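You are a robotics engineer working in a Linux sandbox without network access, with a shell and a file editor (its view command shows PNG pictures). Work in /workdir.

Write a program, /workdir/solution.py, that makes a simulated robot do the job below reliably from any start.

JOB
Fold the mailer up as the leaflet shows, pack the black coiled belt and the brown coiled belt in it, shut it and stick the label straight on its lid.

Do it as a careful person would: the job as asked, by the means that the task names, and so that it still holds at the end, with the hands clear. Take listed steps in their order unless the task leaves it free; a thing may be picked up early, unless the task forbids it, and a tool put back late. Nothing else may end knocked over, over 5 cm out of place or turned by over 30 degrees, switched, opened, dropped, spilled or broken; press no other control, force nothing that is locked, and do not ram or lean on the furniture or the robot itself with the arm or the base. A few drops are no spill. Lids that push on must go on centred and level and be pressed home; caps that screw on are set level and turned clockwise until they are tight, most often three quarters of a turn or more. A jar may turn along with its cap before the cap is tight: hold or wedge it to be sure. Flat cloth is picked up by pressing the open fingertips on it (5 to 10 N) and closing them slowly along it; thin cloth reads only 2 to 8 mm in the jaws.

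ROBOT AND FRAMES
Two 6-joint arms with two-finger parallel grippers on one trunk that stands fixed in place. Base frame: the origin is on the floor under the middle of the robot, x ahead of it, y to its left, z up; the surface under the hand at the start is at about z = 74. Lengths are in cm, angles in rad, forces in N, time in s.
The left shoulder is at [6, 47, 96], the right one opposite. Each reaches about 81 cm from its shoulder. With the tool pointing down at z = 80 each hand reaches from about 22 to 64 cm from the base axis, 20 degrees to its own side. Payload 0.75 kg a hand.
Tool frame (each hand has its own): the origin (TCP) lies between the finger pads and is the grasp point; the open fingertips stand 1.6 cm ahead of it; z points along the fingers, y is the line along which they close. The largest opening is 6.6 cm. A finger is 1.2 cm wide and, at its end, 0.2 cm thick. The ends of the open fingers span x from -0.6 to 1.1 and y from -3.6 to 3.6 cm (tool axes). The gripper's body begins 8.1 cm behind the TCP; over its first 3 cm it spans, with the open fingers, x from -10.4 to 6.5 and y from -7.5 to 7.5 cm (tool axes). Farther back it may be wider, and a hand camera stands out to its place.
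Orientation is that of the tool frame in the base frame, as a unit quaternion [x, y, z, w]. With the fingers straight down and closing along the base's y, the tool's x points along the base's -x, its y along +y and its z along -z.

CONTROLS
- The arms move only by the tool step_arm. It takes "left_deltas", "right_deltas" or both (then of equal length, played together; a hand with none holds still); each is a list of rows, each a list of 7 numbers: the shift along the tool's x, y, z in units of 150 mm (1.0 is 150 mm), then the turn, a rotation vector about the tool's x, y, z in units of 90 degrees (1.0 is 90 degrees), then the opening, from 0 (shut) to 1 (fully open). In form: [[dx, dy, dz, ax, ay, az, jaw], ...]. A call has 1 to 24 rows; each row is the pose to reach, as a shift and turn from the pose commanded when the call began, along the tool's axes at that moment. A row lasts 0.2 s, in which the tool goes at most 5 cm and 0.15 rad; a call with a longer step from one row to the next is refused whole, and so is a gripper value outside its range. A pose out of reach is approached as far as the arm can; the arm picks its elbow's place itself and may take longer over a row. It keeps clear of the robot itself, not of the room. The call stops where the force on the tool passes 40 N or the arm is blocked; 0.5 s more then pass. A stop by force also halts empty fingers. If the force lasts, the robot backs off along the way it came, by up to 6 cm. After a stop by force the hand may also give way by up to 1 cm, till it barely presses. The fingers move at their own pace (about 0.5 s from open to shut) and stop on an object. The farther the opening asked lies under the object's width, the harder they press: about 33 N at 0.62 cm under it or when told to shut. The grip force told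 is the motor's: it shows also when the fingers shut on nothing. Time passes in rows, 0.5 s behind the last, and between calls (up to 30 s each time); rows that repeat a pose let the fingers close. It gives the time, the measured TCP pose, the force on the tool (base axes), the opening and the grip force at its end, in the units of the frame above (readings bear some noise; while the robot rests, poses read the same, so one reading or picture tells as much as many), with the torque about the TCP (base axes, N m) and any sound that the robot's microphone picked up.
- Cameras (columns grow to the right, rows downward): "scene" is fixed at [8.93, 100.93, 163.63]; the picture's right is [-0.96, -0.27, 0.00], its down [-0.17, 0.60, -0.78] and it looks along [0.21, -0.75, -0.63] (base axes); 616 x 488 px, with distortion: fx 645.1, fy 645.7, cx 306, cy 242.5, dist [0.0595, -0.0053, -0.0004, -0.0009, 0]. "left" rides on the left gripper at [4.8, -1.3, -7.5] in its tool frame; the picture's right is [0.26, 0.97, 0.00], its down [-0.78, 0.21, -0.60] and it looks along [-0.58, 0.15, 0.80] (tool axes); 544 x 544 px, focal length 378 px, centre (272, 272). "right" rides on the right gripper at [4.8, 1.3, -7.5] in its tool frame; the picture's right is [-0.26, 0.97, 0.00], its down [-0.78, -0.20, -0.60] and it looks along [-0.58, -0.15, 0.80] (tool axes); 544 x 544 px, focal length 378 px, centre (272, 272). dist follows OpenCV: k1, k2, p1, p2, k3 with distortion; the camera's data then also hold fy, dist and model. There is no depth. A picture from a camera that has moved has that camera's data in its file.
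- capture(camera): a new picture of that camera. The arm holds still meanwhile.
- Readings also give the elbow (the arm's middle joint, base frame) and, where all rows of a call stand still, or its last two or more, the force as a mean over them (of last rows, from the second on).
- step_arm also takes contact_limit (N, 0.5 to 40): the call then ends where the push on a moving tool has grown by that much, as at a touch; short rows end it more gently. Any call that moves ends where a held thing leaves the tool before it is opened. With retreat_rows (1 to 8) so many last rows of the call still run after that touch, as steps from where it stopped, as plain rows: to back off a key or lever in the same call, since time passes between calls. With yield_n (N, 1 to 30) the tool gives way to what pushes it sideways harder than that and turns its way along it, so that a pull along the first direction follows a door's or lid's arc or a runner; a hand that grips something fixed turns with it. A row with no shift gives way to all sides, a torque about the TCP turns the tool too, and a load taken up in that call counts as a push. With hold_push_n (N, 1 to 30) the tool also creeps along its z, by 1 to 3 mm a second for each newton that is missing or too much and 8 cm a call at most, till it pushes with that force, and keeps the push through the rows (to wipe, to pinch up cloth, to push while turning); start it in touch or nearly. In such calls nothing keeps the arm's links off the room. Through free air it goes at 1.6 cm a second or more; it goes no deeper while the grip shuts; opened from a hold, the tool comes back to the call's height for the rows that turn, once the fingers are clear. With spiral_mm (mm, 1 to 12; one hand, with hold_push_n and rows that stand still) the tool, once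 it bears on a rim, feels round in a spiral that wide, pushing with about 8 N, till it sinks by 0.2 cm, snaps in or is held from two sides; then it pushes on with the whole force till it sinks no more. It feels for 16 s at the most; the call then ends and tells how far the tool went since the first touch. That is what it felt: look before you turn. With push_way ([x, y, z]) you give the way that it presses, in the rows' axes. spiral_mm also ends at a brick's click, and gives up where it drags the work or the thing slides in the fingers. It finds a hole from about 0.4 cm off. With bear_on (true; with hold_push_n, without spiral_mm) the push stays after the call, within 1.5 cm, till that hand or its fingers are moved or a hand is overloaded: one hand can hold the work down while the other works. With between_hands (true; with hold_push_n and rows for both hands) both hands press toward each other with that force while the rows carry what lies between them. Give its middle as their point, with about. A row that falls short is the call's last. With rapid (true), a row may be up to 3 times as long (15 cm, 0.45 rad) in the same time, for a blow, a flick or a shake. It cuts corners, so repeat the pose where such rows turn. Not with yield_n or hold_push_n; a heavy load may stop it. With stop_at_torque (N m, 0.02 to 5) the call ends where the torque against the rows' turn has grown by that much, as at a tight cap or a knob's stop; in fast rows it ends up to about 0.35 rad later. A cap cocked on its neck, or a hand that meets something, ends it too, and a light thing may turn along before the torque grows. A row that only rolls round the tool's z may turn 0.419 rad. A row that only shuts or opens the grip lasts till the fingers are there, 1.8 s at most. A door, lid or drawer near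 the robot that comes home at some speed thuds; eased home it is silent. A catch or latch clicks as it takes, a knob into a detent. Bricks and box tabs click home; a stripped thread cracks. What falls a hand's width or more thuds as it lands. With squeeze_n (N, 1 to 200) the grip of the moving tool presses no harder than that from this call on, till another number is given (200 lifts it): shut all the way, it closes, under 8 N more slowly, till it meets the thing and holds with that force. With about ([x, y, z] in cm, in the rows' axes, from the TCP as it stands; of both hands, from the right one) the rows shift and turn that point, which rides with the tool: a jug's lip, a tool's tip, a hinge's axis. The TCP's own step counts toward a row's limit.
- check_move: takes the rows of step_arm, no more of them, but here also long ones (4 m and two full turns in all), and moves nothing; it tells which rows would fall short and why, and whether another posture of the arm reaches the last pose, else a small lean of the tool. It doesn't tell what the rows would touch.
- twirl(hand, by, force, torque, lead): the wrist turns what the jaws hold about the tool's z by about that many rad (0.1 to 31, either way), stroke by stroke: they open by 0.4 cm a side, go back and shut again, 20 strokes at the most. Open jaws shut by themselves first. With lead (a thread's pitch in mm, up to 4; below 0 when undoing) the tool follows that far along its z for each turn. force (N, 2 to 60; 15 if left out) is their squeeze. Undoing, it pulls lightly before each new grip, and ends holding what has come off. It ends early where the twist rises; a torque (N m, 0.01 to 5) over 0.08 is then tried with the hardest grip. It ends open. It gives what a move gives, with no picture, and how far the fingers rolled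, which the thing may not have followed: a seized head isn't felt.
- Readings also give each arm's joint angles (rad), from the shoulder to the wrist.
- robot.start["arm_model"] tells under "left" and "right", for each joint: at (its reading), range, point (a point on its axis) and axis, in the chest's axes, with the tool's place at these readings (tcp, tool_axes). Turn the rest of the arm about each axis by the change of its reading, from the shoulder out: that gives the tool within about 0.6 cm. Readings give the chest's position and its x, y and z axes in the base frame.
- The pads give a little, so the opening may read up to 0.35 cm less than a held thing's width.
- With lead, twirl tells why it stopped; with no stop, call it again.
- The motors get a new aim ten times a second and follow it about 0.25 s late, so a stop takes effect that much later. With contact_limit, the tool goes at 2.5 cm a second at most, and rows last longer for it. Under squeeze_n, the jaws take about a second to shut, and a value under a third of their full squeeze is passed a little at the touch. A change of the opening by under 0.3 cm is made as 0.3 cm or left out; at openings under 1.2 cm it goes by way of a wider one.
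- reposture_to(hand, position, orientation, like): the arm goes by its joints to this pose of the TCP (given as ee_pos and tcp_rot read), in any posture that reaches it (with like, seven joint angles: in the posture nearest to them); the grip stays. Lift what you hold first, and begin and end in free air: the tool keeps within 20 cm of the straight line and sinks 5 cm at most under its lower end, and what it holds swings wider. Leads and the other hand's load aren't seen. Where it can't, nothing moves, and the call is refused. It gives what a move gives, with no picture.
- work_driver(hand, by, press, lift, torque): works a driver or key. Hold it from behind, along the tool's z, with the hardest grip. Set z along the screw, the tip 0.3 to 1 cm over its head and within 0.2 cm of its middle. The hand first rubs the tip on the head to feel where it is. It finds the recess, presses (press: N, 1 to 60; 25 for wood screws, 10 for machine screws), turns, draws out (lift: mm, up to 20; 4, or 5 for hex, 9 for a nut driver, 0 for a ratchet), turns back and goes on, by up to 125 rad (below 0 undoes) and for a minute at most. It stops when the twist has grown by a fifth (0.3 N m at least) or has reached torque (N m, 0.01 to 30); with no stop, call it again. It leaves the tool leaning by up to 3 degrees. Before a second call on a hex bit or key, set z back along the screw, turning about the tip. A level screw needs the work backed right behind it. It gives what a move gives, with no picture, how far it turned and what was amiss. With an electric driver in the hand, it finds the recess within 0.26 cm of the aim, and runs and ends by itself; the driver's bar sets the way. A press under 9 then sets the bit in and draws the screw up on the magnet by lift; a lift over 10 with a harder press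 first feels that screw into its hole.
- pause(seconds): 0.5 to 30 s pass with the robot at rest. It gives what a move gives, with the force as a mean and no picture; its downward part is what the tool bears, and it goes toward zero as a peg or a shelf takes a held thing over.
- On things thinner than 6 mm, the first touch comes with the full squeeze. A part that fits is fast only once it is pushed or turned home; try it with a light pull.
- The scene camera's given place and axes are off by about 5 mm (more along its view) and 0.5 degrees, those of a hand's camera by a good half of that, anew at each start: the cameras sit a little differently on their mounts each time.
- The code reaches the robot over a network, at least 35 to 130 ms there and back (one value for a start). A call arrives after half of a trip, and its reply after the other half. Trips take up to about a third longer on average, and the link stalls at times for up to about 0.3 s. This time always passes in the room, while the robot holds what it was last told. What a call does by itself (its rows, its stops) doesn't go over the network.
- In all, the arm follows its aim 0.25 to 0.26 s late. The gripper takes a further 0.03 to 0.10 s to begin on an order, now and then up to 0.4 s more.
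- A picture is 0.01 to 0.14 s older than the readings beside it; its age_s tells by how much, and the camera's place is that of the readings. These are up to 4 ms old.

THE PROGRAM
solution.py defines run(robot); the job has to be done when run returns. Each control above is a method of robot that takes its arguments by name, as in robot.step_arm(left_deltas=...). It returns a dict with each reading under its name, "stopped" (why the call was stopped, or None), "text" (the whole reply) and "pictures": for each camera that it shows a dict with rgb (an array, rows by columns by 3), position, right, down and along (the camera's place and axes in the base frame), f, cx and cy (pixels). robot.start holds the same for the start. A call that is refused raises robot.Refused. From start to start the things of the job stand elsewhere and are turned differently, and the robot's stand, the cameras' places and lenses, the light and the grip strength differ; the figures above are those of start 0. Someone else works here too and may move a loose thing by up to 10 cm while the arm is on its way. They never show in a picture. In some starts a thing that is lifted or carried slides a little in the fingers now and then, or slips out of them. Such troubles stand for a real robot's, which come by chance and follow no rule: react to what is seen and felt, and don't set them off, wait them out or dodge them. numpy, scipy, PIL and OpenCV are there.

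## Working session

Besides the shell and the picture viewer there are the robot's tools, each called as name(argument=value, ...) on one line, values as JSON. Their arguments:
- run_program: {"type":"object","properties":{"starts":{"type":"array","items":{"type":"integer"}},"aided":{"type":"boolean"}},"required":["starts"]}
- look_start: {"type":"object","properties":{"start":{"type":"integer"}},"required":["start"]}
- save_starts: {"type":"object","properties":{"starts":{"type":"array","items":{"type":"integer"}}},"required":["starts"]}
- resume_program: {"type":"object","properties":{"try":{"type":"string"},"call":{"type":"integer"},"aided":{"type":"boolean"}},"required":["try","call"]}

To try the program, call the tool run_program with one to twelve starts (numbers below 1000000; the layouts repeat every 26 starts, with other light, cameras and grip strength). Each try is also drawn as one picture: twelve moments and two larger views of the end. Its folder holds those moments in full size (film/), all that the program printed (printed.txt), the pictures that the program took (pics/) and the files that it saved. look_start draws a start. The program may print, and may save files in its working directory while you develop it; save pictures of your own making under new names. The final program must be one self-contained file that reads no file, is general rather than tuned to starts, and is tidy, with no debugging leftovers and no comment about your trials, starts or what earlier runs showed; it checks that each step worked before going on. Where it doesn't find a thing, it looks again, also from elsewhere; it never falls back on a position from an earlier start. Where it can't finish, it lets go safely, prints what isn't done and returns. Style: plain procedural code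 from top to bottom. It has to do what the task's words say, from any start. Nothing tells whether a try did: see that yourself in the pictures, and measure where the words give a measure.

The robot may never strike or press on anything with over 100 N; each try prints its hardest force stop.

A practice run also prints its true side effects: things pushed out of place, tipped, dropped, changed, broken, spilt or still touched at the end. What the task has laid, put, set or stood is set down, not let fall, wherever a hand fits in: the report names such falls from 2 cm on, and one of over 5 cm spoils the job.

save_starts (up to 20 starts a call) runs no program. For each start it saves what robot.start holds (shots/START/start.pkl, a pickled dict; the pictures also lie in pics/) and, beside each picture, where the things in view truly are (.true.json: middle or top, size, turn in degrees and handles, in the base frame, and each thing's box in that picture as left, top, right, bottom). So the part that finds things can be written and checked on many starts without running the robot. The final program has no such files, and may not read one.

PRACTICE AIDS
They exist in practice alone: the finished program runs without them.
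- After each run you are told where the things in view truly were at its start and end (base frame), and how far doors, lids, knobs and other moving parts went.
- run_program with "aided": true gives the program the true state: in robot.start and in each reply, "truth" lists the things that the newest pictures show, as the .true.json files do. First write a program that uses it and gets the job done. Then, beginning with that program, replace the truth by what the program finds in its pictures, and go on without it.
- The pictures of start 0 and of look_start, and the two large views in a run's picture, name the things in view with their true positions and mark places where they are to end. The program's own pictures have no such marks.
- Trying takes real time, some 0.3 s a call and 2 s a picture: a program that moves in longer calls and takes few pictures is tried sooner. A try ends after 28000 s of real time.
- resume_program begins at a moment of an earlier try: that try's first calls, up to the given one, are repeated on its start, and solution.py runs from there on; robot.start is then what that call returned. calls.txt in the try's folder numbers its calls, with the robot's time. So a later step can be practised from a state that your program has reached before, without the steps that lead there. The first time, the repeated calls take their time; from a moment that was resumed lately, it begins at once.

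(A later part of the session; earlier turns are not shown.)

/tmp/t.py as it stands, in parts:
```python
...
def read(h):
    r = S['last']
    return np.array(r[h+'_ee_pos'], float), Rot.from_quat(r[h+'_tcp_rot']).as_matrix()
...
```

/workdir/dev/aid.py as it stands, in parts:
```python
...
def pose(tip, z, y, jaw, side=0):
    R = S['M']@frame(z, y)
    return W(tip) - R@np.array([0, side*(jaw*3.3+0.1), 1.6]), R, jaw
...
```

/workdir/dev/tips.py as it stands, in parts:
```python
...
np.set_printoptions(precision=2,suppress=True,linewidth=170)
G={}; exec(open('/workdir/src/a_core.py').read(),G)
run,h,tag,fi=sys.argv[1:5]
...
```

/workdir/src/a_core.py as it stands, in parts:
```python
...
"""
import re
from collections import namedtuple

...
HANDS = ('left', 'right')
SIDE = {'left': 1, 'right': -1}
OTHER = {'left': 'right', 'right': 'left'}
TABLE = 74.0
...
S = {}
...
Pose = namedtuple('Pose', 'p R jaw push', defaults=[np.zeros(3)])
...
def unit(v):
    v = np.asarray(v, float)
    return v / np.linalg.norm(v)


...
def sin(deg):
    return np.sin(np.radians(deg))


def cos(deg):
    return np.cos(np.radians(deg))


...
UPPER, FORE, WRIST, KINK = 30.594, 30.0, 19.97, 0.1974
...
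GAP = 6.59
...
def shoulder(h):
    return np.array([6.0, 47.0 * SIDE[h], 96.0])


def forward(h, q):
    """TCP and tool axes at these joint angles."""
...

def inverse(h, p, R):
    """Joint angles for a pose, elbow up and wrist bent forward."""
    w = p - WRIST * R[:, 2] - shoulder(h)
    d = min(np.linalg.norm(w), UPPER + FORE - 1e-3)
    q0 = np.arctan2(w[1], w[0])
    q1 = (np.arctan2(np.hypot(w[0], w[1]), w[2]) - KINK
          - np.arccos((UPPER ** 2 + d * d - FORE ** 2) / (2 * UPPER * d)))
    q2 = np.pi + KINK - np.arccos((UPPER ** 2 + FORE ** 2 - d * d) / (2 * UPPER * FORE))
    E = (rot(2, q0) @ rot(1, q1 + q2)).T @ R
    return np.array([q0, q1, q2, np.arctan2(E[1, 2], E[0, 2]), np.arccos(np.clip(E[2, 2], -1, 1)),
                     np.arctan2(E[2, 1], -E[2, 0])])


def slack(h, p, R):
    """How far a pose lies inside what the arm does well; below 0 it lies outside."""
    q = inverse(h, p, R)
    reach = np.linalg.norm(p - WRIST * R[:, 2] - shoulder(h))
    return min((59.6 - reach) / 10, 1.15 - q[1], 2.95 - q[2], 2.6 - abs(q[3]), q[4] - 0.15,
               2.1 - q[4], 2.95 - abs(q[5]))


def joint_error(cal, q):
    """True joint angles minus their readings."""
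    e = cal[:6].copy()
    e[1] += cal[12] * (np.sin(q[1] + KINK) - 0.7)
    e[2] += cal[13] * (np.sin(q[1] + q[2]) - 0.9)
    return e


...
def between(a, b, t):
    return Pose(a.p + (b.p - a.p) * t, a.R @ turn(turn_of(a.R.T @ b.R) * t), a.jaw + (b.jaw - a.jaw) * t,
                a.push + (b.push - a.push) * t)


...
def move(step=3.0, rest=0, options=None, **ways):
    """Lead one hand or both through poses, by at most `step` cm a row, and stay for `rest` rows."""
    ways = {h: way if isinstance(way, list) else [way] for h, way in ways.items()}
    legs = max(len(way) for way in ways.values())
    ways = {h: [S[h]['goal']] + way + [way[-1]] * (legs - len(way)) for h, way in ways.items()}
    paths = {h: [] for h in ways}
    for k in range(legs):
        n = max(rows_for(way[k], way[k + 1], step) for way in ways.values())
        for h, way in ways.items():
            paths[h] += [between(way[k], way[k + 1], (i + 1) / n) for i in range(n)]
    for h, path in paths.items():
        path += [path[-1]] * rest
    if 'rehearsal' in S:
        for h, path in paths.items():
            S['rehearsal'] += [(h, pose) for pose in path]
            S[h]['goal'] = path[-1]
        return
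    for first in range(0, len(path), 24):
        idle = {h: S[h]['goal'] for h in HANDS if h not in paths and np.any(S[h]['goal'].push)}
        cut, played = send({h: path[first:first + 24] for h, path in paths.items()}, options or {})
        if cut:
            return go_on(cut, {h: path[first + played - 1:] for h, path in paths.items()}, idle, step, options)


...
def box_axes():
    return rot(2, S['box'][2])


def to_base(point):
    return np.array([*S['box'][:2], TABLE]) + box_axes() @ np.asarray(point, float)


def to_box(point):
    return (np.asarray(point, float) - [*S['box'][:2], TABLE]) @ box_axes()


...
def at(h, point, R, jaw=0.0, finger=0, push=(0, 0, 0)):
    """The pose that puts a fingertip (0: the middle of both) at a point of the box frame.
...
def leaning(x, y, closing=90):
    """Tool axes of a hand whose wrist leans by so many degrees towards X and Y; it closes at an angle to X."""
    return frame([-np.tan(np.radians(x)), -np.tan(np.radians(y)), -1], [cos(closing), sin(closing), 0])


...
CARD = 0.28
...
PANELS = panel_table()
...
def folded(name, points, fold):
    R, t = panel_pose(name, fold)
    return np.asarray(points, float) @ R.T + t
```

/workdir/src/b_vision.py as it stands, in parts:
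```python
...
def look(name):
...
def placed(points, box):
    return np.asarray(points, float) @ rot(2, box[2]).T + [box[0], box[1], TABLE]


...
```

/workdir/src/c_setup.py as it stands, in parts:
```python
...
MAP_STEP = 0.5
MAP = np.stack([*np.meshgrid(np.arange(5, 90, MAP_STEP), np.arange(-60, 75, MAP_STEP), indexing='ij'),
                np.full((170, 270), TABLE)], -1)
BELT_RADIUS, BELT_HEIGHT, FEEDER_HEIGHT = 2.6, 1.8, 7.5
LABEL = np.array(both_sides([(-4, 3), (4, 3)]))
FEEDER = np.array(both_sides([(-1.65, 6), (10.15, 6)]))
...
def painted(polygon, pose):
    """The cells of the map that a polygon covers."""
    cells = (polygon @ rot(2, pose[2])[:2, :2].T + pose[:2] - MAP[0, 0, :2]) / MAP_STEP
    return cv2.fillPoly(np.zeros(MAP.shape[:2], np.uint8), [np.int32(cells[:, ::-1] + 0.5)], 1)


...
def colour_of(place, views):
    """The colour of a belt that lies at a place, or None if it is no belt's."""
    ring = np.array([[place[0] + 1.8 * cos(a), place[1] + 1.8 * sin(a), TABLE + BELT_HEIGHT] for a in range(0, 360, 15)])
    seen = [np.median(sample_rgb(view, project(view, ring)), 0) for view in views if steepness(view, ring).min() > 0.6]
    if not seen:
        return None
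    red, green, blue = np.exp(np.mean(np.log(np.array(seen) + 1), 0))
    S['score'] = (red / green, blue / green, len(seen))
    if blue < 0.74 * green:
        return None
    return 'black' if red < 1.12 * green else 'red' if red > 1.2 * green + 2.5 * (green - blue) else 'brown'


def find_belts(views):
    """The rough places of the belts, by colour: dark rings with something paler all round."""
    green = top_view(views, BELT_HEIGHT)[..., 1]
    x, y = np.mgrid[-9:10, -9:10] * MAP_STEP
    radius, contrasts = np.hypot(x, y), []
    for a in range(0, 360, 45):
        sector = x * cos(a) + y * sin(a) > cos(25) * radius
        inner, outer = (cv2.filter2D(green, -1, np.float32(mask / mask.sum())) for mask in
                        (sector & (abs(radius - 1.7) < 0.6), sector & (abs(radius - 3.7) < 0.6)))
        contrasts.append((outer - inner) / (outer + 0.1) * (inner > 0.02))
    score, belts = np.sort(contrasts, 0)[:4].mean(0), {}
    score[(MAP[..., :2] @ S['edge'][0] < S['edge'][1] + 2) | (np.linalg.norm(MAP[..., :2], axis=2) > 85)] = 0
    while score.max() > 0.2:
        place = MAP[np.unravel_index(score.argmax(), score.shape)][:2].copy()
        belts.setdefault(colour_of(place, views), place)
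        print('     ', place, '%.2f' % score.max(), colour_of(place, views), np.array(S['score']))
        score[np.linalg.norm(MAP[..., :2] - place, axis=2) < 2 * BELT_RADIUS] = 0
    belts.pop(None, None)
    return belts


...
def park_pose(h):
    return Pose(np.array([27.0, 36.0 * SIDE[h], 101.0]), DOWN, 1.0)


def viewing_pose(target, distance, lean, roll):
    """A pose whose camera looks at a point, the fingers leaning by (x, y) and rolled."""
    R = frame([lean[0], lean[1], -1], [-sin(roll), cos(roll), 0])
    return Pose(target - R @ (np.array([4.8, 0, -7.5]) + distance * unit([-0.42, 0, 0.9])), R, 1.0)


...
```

```bash
cd /workdir && python3 - <<'E'
s=open('/workdir/src/c_setup.py').read()
s=s.replace("""    S['score'] = (red / green, blue / green, len(seen))
    if blue < 0.74 * green:
        return None
    return 'black' if red < 1.12 * green else 'red' if red > 1.2 * green + 2.5 * (green - blue) else 'brown'
""","""    if red < 1.12 * green:
        return 'black'
    if red > 1.45 * green + 2 * (green - blue):
        return 'red'
    return 'brown' if red - green > 1.4 * (green - blue) else None
""")
s=s.replace("""    score, belts = np.sort(contrasts, 0)[:4].mean(0), {}
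""","""    open_table = cv2.blur(np.float32(green > 0.45), (31, 31))
    score, belts = np.sort(contrasts, 0)[:4].mean(0) * np.minimum(1, 1.4 * open_table) ** 2, {}
""")
s=s.replace("while score.max() > 0.2:","while score.max() > 0.3:")
s=s.replace("        print('     ', place, '%.2f' % score.max(), colour_of(place, views), np.array(S['score']))\n","        print('%s %.2f' % (colour_of(place, views), score.max()), end=' ')\n")
open('/workdir/src/c_setup.py','w').write(s)
s=open('/workdir/src/a_core.py').read()
a=s.index('def inverse('); b=s.index('def joint_error')
s=s[:a]+'''def inverse(h, p, R):
    """Joint angles (first axis) for a pose or an array of poses, elbow up and wrist bent forward."""
    x, y, z = np.moveaxis(p - WRIST * R[..., 2] - shoulder(h), -1, 0)
    d = np.clip(np.sqrt(x * x + y * y + z * z), 1, UPPER + FORE - 1e-3)
    q0 = np.arctan2(y, x)
    q1 = np.arctan2(np.hypot(x, y), z) - KINK - np.arccos((UPPER ** 2 + d * d - FORE ** 2) / (2 * UPPER * d))
    q2 = np.pi + KINK - np.arccos((UPPER ** 2 + FORE ** 2 - d * d) / (2 * UPPER * FORE))
    E = np.moveaxis(R, (-2, -1), (0, 1))
    out, side = np.cos(q0) * E[0] + np.sin(q0) * E[1], np.cos(q0) * E[1] - np.sin(q0) * E[0]
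    under, along = np.cos(q1 + q2) * out - np.sin(q1 + q2) * E[2], np.sin(q1 + q2) * out + np.cos(q1 + q2) * E[2]
    return np.array([q0, q1, q2, np.arctan2(side[2], under[2]), np.arccos(np.clip(along[2], -1, 1)),
                     np.arctan2(along[1], -along[0])])


def slack(h, p, R):
    """How far a pose lies inside what the arm does well; below 0 it lies outside."""
    q = inverse(h, p, R)
    reach = np.linalg.norm(p - WRIST * R[..., 2] - shoulder(h), axis=-1)
    return np.min([(59.6 - reach) / 10, 1.15 - q[1], 2.95 - q[2], 2.6 - abs(q[3]), q[4] - 0.15, 2.1 - q[4],
                   2.95 - abs(q[5])], 0)


'''+s[b:]
s=s.replace("import re\n","import copy\nimport re\n")
s=s.replace("S['rehearsal'] += [(h, pose) for pose in path]","S['rehearsal'][h] += path")
open('/workdir/src/a_core.py','w').write(s)
E
cat > src/d_room.py <<'E'
# ---------------------------------------------------------------- keeping clear

def shell(near, far):
    """Points on a block between two rectangles (x from, x to, y from, y to, z)."""
    points, layers = [], np.linspace(near, far, int(abs(near[4] - far[4])) + 2)
    for x0, x1, y0, y1, z in layers:
        x, y = np.meshgrid(np.linspace(x0, x1, int(x1 - x0) + 2), np.linspace(y0, y1, int(y1 - y0) + 2))
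        outer = np.isin(x, (x0, x1)) | np.isin(y, (y0, y1)) | (z == near[4])
        points += [(a, b, z) for a, b in zip(x[outer], y[outer])]
    return np.array(points)


def panel_points(outline):
    outline = np.float32(outline)
    grid = np.meshgrid(*[np.linspace(a, b, int((b - a) / 0.5) + 2) for a, b in zip(outline.min(0), outline.max(0))])
    return np.array([(x, y, CARD / 2) for x, y in np.reshape(grid, (2, -1)).T
                     if cv2.pointPolygonTest(outline, (float(x), float(y)), True) > -0.05])


FINGER = np.vstack([shell((-0.17, 0.79, 0, 0.2, 1.65), (-0.6, 1.1, 0, 0.35, 0.6)),
                    shell((-0.6, 1.1, 0, 0.35, 0.6), (-2.8, 2.8, 0, 2.6, -5)),
                    shell((-2.8, 2.8, 0, 2.6, -5), (-2.8, 2.8, 0, 2.6, -7.4))])
HAND_BODY = np.vstack([shell((-2.6, 2.6, -7.6, 7.6, -7.4), (-2.6, 2.6, -7.6, 7.6, -10.3)),
                       shell((2.6, 6.5, -3, 3, -7), (2.6, 6.5, -3, 3, -9.5)),
                       shell((-11, -2.6, -2.2, 2.2, -9.5), (-11, -2.6, -2.2, 2.2, -13.5)),
                       shell((-3.2, 3.2, -3.2, 3.2, -10.3), (-3.2, 3.2, -3.2, 3.2, -23))[::2]])
PANEL_POINTS = {name: panel_points(panel[3]) for name, panel in PANELS.items()}


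def hand_points(pose):
    finger = FINGER + pose.jaw * GAP / 2 * Y
    return np.vstack([finger, finger * [1, -1, 1], HAND_BODY]) @ pose.R.T + pose.p


def mailer_points():
    return placed(np.vstack([folded(name, points, S['fold']) for name, points in PANEL_POINTS.items()]), S['box'])


def map_room(without=()):
    """Note for each place over the map how far it is from the leaflet, the feeder and the belts."""
    heights = S['leaflet'].copy()
    heights[(painted(FEEDER, S['label']) | painted(LABEL, S['label'])) > 0] = FEEDER_HEIGHT
    for colour, belt in S['belts'].items():
        if colour not in without:
            heights[np.linalg.norm(MAP[..., :2] - belt, axis=2) < BELT_RADIUS + 0.3] = BELT_HEIGHT
    free = np.arange(0, 26, MAP_STEP) >= np.minimum(heights, 18)[..., None]
    S['room'] = np.float32(distance_transform_edt(free) - 0.5) * MAP_STEP


def room_gap(points):
    cells = np.clip(np.int32((points - MAP[0, 0]) / MAP_STEP + 0.5), 0, np.array(S['room'].shape) - 1)
    return S['room'][cells[..., 0], cells[..., 1], cells[..., 2]]


def hand_gap(points):
    """As `room_gap`, but also from the robot's own trunk."""
    return np.minimum(room_gap(points), np.maximum(points[..., 0] - 15.3, points[..., 2] - 85))


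def lack(have, need):
    return np.maximum(need - have, 0) ** 2


def crowding(h):
    """A function that tells for poses of a hand how badly they crowd anything or strain the arm."""
    near = cKDTree(np.vstack([mailer_points(), hand_points(S[OTHER[h]]['goal'])]))

    def measure(poses):
        points = np.array([hand_points(pose) for pose in poses])
        gaps = np.min([near.query(points, distance_upper_bound=2.5)[0], hand_gap(points), points[..., 2] - TABLE], 0)
        reach = slack(h, np.array([pose.p for pose in poses]), np.array([pose.R for pose in poses]))
        return lack(gaps.min(1), 2.5) + 20 * lack(gaps.min(1), 1.0) + 500 * lack(reach, 0.1)
    return measure


def leg(h, a, b):
    """Poses on a straight line from a to b, with the wrist turning the way that its joints allow."""
    q0, q1 = inverse(h, a.p, a.R), inverse(h, b.p, b.R)
    n = int(max(np.linalg.norm(b.p - a.p) / 2, abs(q1 - q0).max() / 0.2)) + 1
    return [between(a, b, t)._replace(R=forward(h, q0 + (q1 - q0) * t)[1]) for t in np.arange(1, n) / n] + [b]


def travel(h, pose):
    """Go to a pose through free air, by the clearest of some ways."""
    if 'rehearsal' in S:
        S[h]['goal'] = pose
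        return move(**{h: pose})
    first, measure, out = S[h]['goal']._replace(push=np.zeros(3)), crowding(h), SIDE[h] * box_axes()[:, 1]

    def cost(a, b):
        return measure(leg(h, a, b)).sum() + 0.05 * np.linalg.norm(b.p - a.p)

    def stand_offs(end):
        back, front = -end.R[:, 2], -box_axes()[:, 0]
        return [end._replace(p=end.p + by) for by in (0, 6 * Z, 7 * back, 13 * Z, 4 * back + 9 * out + 4 * Z,
                                                      6 * back + 13 * out + 10 * Z, 5 * back + 5 * front + 12 * Z)]
    starts, ends = [(cost(first, a), a) for a in stand_offs(first)], [(cost(b, pose), b) for b in stand_offs(pose)]
    best = (np.inf, None, None)
    for least, a, b in sorted([(c + d, a, b) for c, a in starts for d, b in ends], key=lambda way: way[0]):
        if least + 0.05 * np.linalg.norm(b.p - a.p) < best[0] - 0.2:
            best = min(best, (least + cost(a, b), a, b), key=lambda way: way[0])
    _, a, b = best
    move(step=4, **{h: [way for way in (a, *leg(h, a, b)[1:-1:2], b, pose) if way is not first]})


def park(h):
    S[h]['holds'] = None
    travel(h, park_pose(h))


# ---------------------------------------------------------------- finding room for a step

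def rehearse(step):
    """Think a step through: the poses that each hand would take and the points that the mailer would cover."""
    before = dict(S)
    S.update({key: copy.copy(S[key]) for key in ('fold', 'belts', *HANDS)}, rehearsal=dict(left=[], right=[], card=[]))
    try:
        step()
        S['rehearsal']['card'].append(mailer_points())
        return S['rehearsal']
    finally:
        S.clear()
        S.update(before)


def undersides(clouds):
    """Of many points, the lowest over each square cm."""
    points = np.vstack(clouds)
    points = points[np.argsort(points[:, 2])]
    return points[np.unique(np.round(points[:, :2]) @ [1000, 1], return_index=True)[1]]


def carried(points, boxes):
    """Where points get to that ride with the mailer to each of several places."""
    turns = Rotation.from_rotvec(boxes[:, 2:] * Z).as_matrix()
    return to_box(points) @ turns.transpose(0, 2, 1) + np.c_[boxes[:, :2], np.full(len(boxes), TABLE)][:, None]


def best_place(h, step, turning):
    """The place for the mailer, held by this hand, where a step has most room and is well within reach."""
    need, held, here = rehearse(step), S[h]['goal'], S['box']
    poses = {g: need[g][::1 + len(need[g]) // 60] + need[g][-1:] + [held] * (g == h) for g in HANDS}
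    hands = undersides([hand_points(pose) for g in HANDS for pose in poses[g]])
    load = undersides([mailer_points(), hand_points(held)])[::2]
    card = undersides([mailer_points(), *need['card']])[::2]
    feet = np.vstack([hands[hands[:, 2] < TABLE + 0.7], placed([(x, y, 0) for x, y in PANELS['floor'][3]], here)])

    def cost(boxes):
        turns = Rotation.from_rotvec((boxes[:, 2:] - here[2]) * Z).as_matrix()[:, None]
        terms = [lack(hand_gap(carried(hands, boxes)).min(1), 2), lack(room_gap(carried(card, boxes)).min(1), 1.7),
                 lack((carried(feet, boxes)[..., :2] @ S['edge'][0]).min(1) - S['edge'][1], 2.5),
                 sum(4 * lack(room_gap(carried(load, here + t * (boxes - here))).min(1), 0.8) for t in (0.3, 0.6, 0.8))]
        for g in HANDS:
            if poses[g]:
                p, R = (np.array([pose[k] for pose in poses[g]]) for k in (0, 1))
                terms.append(50 * lack(slack(g, carried(p, boxes), turns @ R).min(1), 0.22))
        S['terms'] = np.array(terms)
        return sum(terms) + 0.01 * np.linalg.norm((boxes - here) * [1, 1, 15], axis=1)
    grid, best = np.mgrid[-7:8, -7:8, -4 * turning:4 * turning + 1].reshape(3, -1).T * [1, 1, 0.07], here
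    for boxes in (3 * grid, grid[abs(grid[:, :2]).max(1) < 5]):
        best = best + boxes[cost(best + boxes).argmin()]
    stay, go = cost(np.array([here, best]))
    return best if go < stay - 0.1 else here


def bring(h, step, turning=True):
    """With the hand that holds the mailer, slide it to where a step can be done.  Only a pinch can turn it."""
    old, goal = S['box'], S[h]['goal']
    new = best_place(h, step, turning)
    if new is old:
        return
    inside, way = (to_box(goal.p), box_axes().T @ goal.R), []
    for t in np.linspace(0, 1, 7):
        S['box'] = old + t * (new - old)
        way.append(Pose(to_base(inside[0]), box_axes() @ inside[1], goal.jaw, goal.push * (not turning)))
        if 'rehearsal' in S:
            S['rehearsal']['card'].append(mailer_points())
    move(step=0.9, **{h: way + [way[-1]._replace(push=goal.push)]})


def watch(h, target, way, distance):
    """Take a picture of a point from about this direction."""
    rng, now = np.random.default_rng(0), inverse(h, *S[h]['goal'][:2])
    poses = [viewing_pose(target, distance, rng.normal(-way[:2] / way[2], 0.45), rng.uniform(-150, 150))
             for _ in range(400)]
    p, R = np.array([pose.p for pose in poses]), np.array([pose.R for pose in poses])
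    costs = (12 * np.linalg.norm(R @ unit([0.42, 0, -0.9]) - unit(way), axis=1) + 500 * lack(slack(h, p, R), 0.25)
             + 0.5 * np.linalg.norm(inverse(h, p, R).T - now, axis=1) + 2 * lack(1.3, abs(inverse(h, p, R)[3])))
    few = np.argsort(costs)[:25]
    travel(h, poses[few[np.argmin(costs[few] + 2 * crowding(h)([poses[i] for i in few]))]])
    return look(h)


E
python3 tmp/o2.py | cut -c1-200
```

```text
red 0.59 brown 0.57 black 0.48 0 True 2.3s edge (array([1., 0.]), np.float64(19.0)) label [-0.5 -0.1 -1. ] ['0.85', 'red e16.2', 'brown e0.5', 'black e0.6']
black 0.58 red 0.49 brown 0.48 black 0.33 2 True 2.4s edge (array([1., 0.]), np.float64(17.5)) label [ 0.  -0.1  1. ] ['0.86', 'black e0.5', 'red e15.0', 'brown e0.9']
black 0.57 brown 0.54 red 0.52 None 0.36 None 0.32 black 0.31 8 True 2.4s edge (array([1., 0.]), np.float64(19.0)) label [-0.1  0.5 -2. ] ['0.75', 'black e0.5', 'brown e0.6', 'red e14.6']
brown 0.57 red 0.57 black 0.53 black 0.33 None 0.33 12 True 2.3s edge (array([1., 0.]), np.float64(18.0)) label [ 0.1  0.1 -1. ] ['0.75', 'brown e0.3', 'red e11.5', 'black e1.0']
black 0.62 brown 0.56 red 0.56 black 0.40 None 0.30 14 True 1.6s edge (array([1., 0.]), np.float64(19.0)) label [-0.5  0.2  2. ] ['0.74', 'black e1.0', 'brown e0.5', 'red e10.9']
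red 0.54 brown 0.50 black 0.47 21 True 1.6s edge (array([1., 0.]), np.float64(17.5)) label [-0.4  0.2 -4. ] ['0.78', 'red e0.3', 'brown e0.4', 'black e0.4']
black 0.61 brown 0.59 red 0.56 None 0.34 None 0.31 25 True 2.1s edge (array([ 0.71, -0.71]), np.float64(17.0)) label [ 0.5  1.3 -4. ] ['0.81', 'black e1.6', 'brown e1.3', 'red e11.2']
blank 0 [ 1.3 -2.7 -1. ] 0.6070946
blank 13 [-0.5 -1.7  0. ] 0.5336894
blank 24 [-0.6 -2.3  0. ] 0.6794875
```

```bash
cd /workdir && cat > tmp/p1.py <<'E'
exec(open('/workdir/dev/lib.py').read())
S['box']=np.array([40,5,0.])
base={n:90. for n in PANELS}
for h in HANDS: base.update({h+' wing':97})
def test(fold,label):
    P=np.vstack([folded(n,p,fold) for n,p in PANEL_POINTS.items() if n!='floor']); tree=cKDTree(placed(P,S['box']))
    for Y0 in (3.0,-3.0):
        out=[]
        for X0 in (-1,0,1,2):
            for lx in (0,-10,-15,-20,-25,-30):
                for ly in (-10,-5,0,5,10):
                    for c in range(-180,180,15):
                        R=leaning(lx,ly,c)
                        if abs(R[2,1])>0.2: continue
                        p=at('left',[X0,Y0,1.0],R,0.88); sl=slack('left',p.p,p.R)
                        if sl<0.1: continue
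                        d=tree.query(hand_points(p),distance_upper_bound=3)[0].min()
                        if d>0.4: d=min(d,*[tree.query(hand_points(p._replace(p=p.p-k*p.R[:,2])),distance_upper_bound=3)[0].min() for k in (2,4,6)])
                        out.append((round(d,2),X0,lx,ly,c,round(sl,2)))
        print(label,Y0,[tuple(float(x) for x in o) for o in sorted(out,reverse=True)[:5]])
test({**base,'lid':0,'tuck':67},'lid0')
test({**base,'lid':-20,'tuck':67},'lid-20')
test({**base,'lid':0,'tuck':0,'left wing':0,'right wing':0},'flat')
E
python3 tmp/p1.py
```

```text
lid0 3.0 [(0.59, 2.0, -30.0, -10.0, -90.0, 0.34), (0.4, 1.0, -25.0, -10.0, -90.0, 0.35), (0.38, 0.0, -15.0, -10.0, -90.0, 0.33), (0.35, 1.0, -20.0, -10.0, -75.0, 0.33), (0.32, 1.0, -20.0, -5.0, -90.0, 0.38)]
lid0 -3.0 [(0.59, 2.0, -30.0, 10.0, -90.0, 0.35), (0.4, 1.0, -25.0, 10.0, -90.0, 0.36), (0.38, 0.0, -15.0, 10.0, -90.0, 0.36), (0.35, 1.0, -20.0, 10.0, -105.0, 0.36), (0.32, 1.0, -20.0, 5.0, -90.0, 0.32)]
lid-20 3.0 [(1.18, 1.0, -15.0, -10.0, -90.0, 0.31), (1.11, 0.0, -10.0, -10.0, -90.0, 0.3), (1.0, 2.0, -20.0, -10.0, -90.0, 0.32), (0.97, 1.0, -20.0, -10.0, -90.0, 0.33), (0.86, 2.0, -25.0, -10.0, -90.0, 0.33)]
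lid-20 -3.0 [(1.18, 1.0, -15.0, 10.0, -90.0, 0.34), (1.11, 0.0, -10.0, 10.0, -90.0, 0.34), (1.0, 2.0, -20.0, 10.0, -90.0, 0.34), (0.97, 1.0, -20.0, 10.0, -90.0, 0.36), (0.86, 2.0, -25.0, 10.0, -90.0, 0.35)]
flat 3.0 [(0.97, 1.0, -20.0, -10.0, -90.0, 0.33), (0.86, 2.0, -25.0, -10.0, -90.0, 0.33), (0.59, 2.0, -30.0, -10.0, -90.0, 0.34), (0.58, 0.0, -15.0, -10.0, -90.0, 0.33), (0.56, 0.0, -15.0, -5.0, -90.0, 0.38)]
flat -3.0 [(0.97, 1.0, -20.0, 10.0, -90.0, 0.36), (0.86, 2.0, -25.0, 10.0, -90.0, 0.35), (0.59, 2.0, -30.0, 10.0, -90.0, 0.35), (0.58, 0.0, -15.0, 10.0, -90.0, 0.36), (0.56, 0.0, -15.0, 5.0, -90.0, 0.32)]
```

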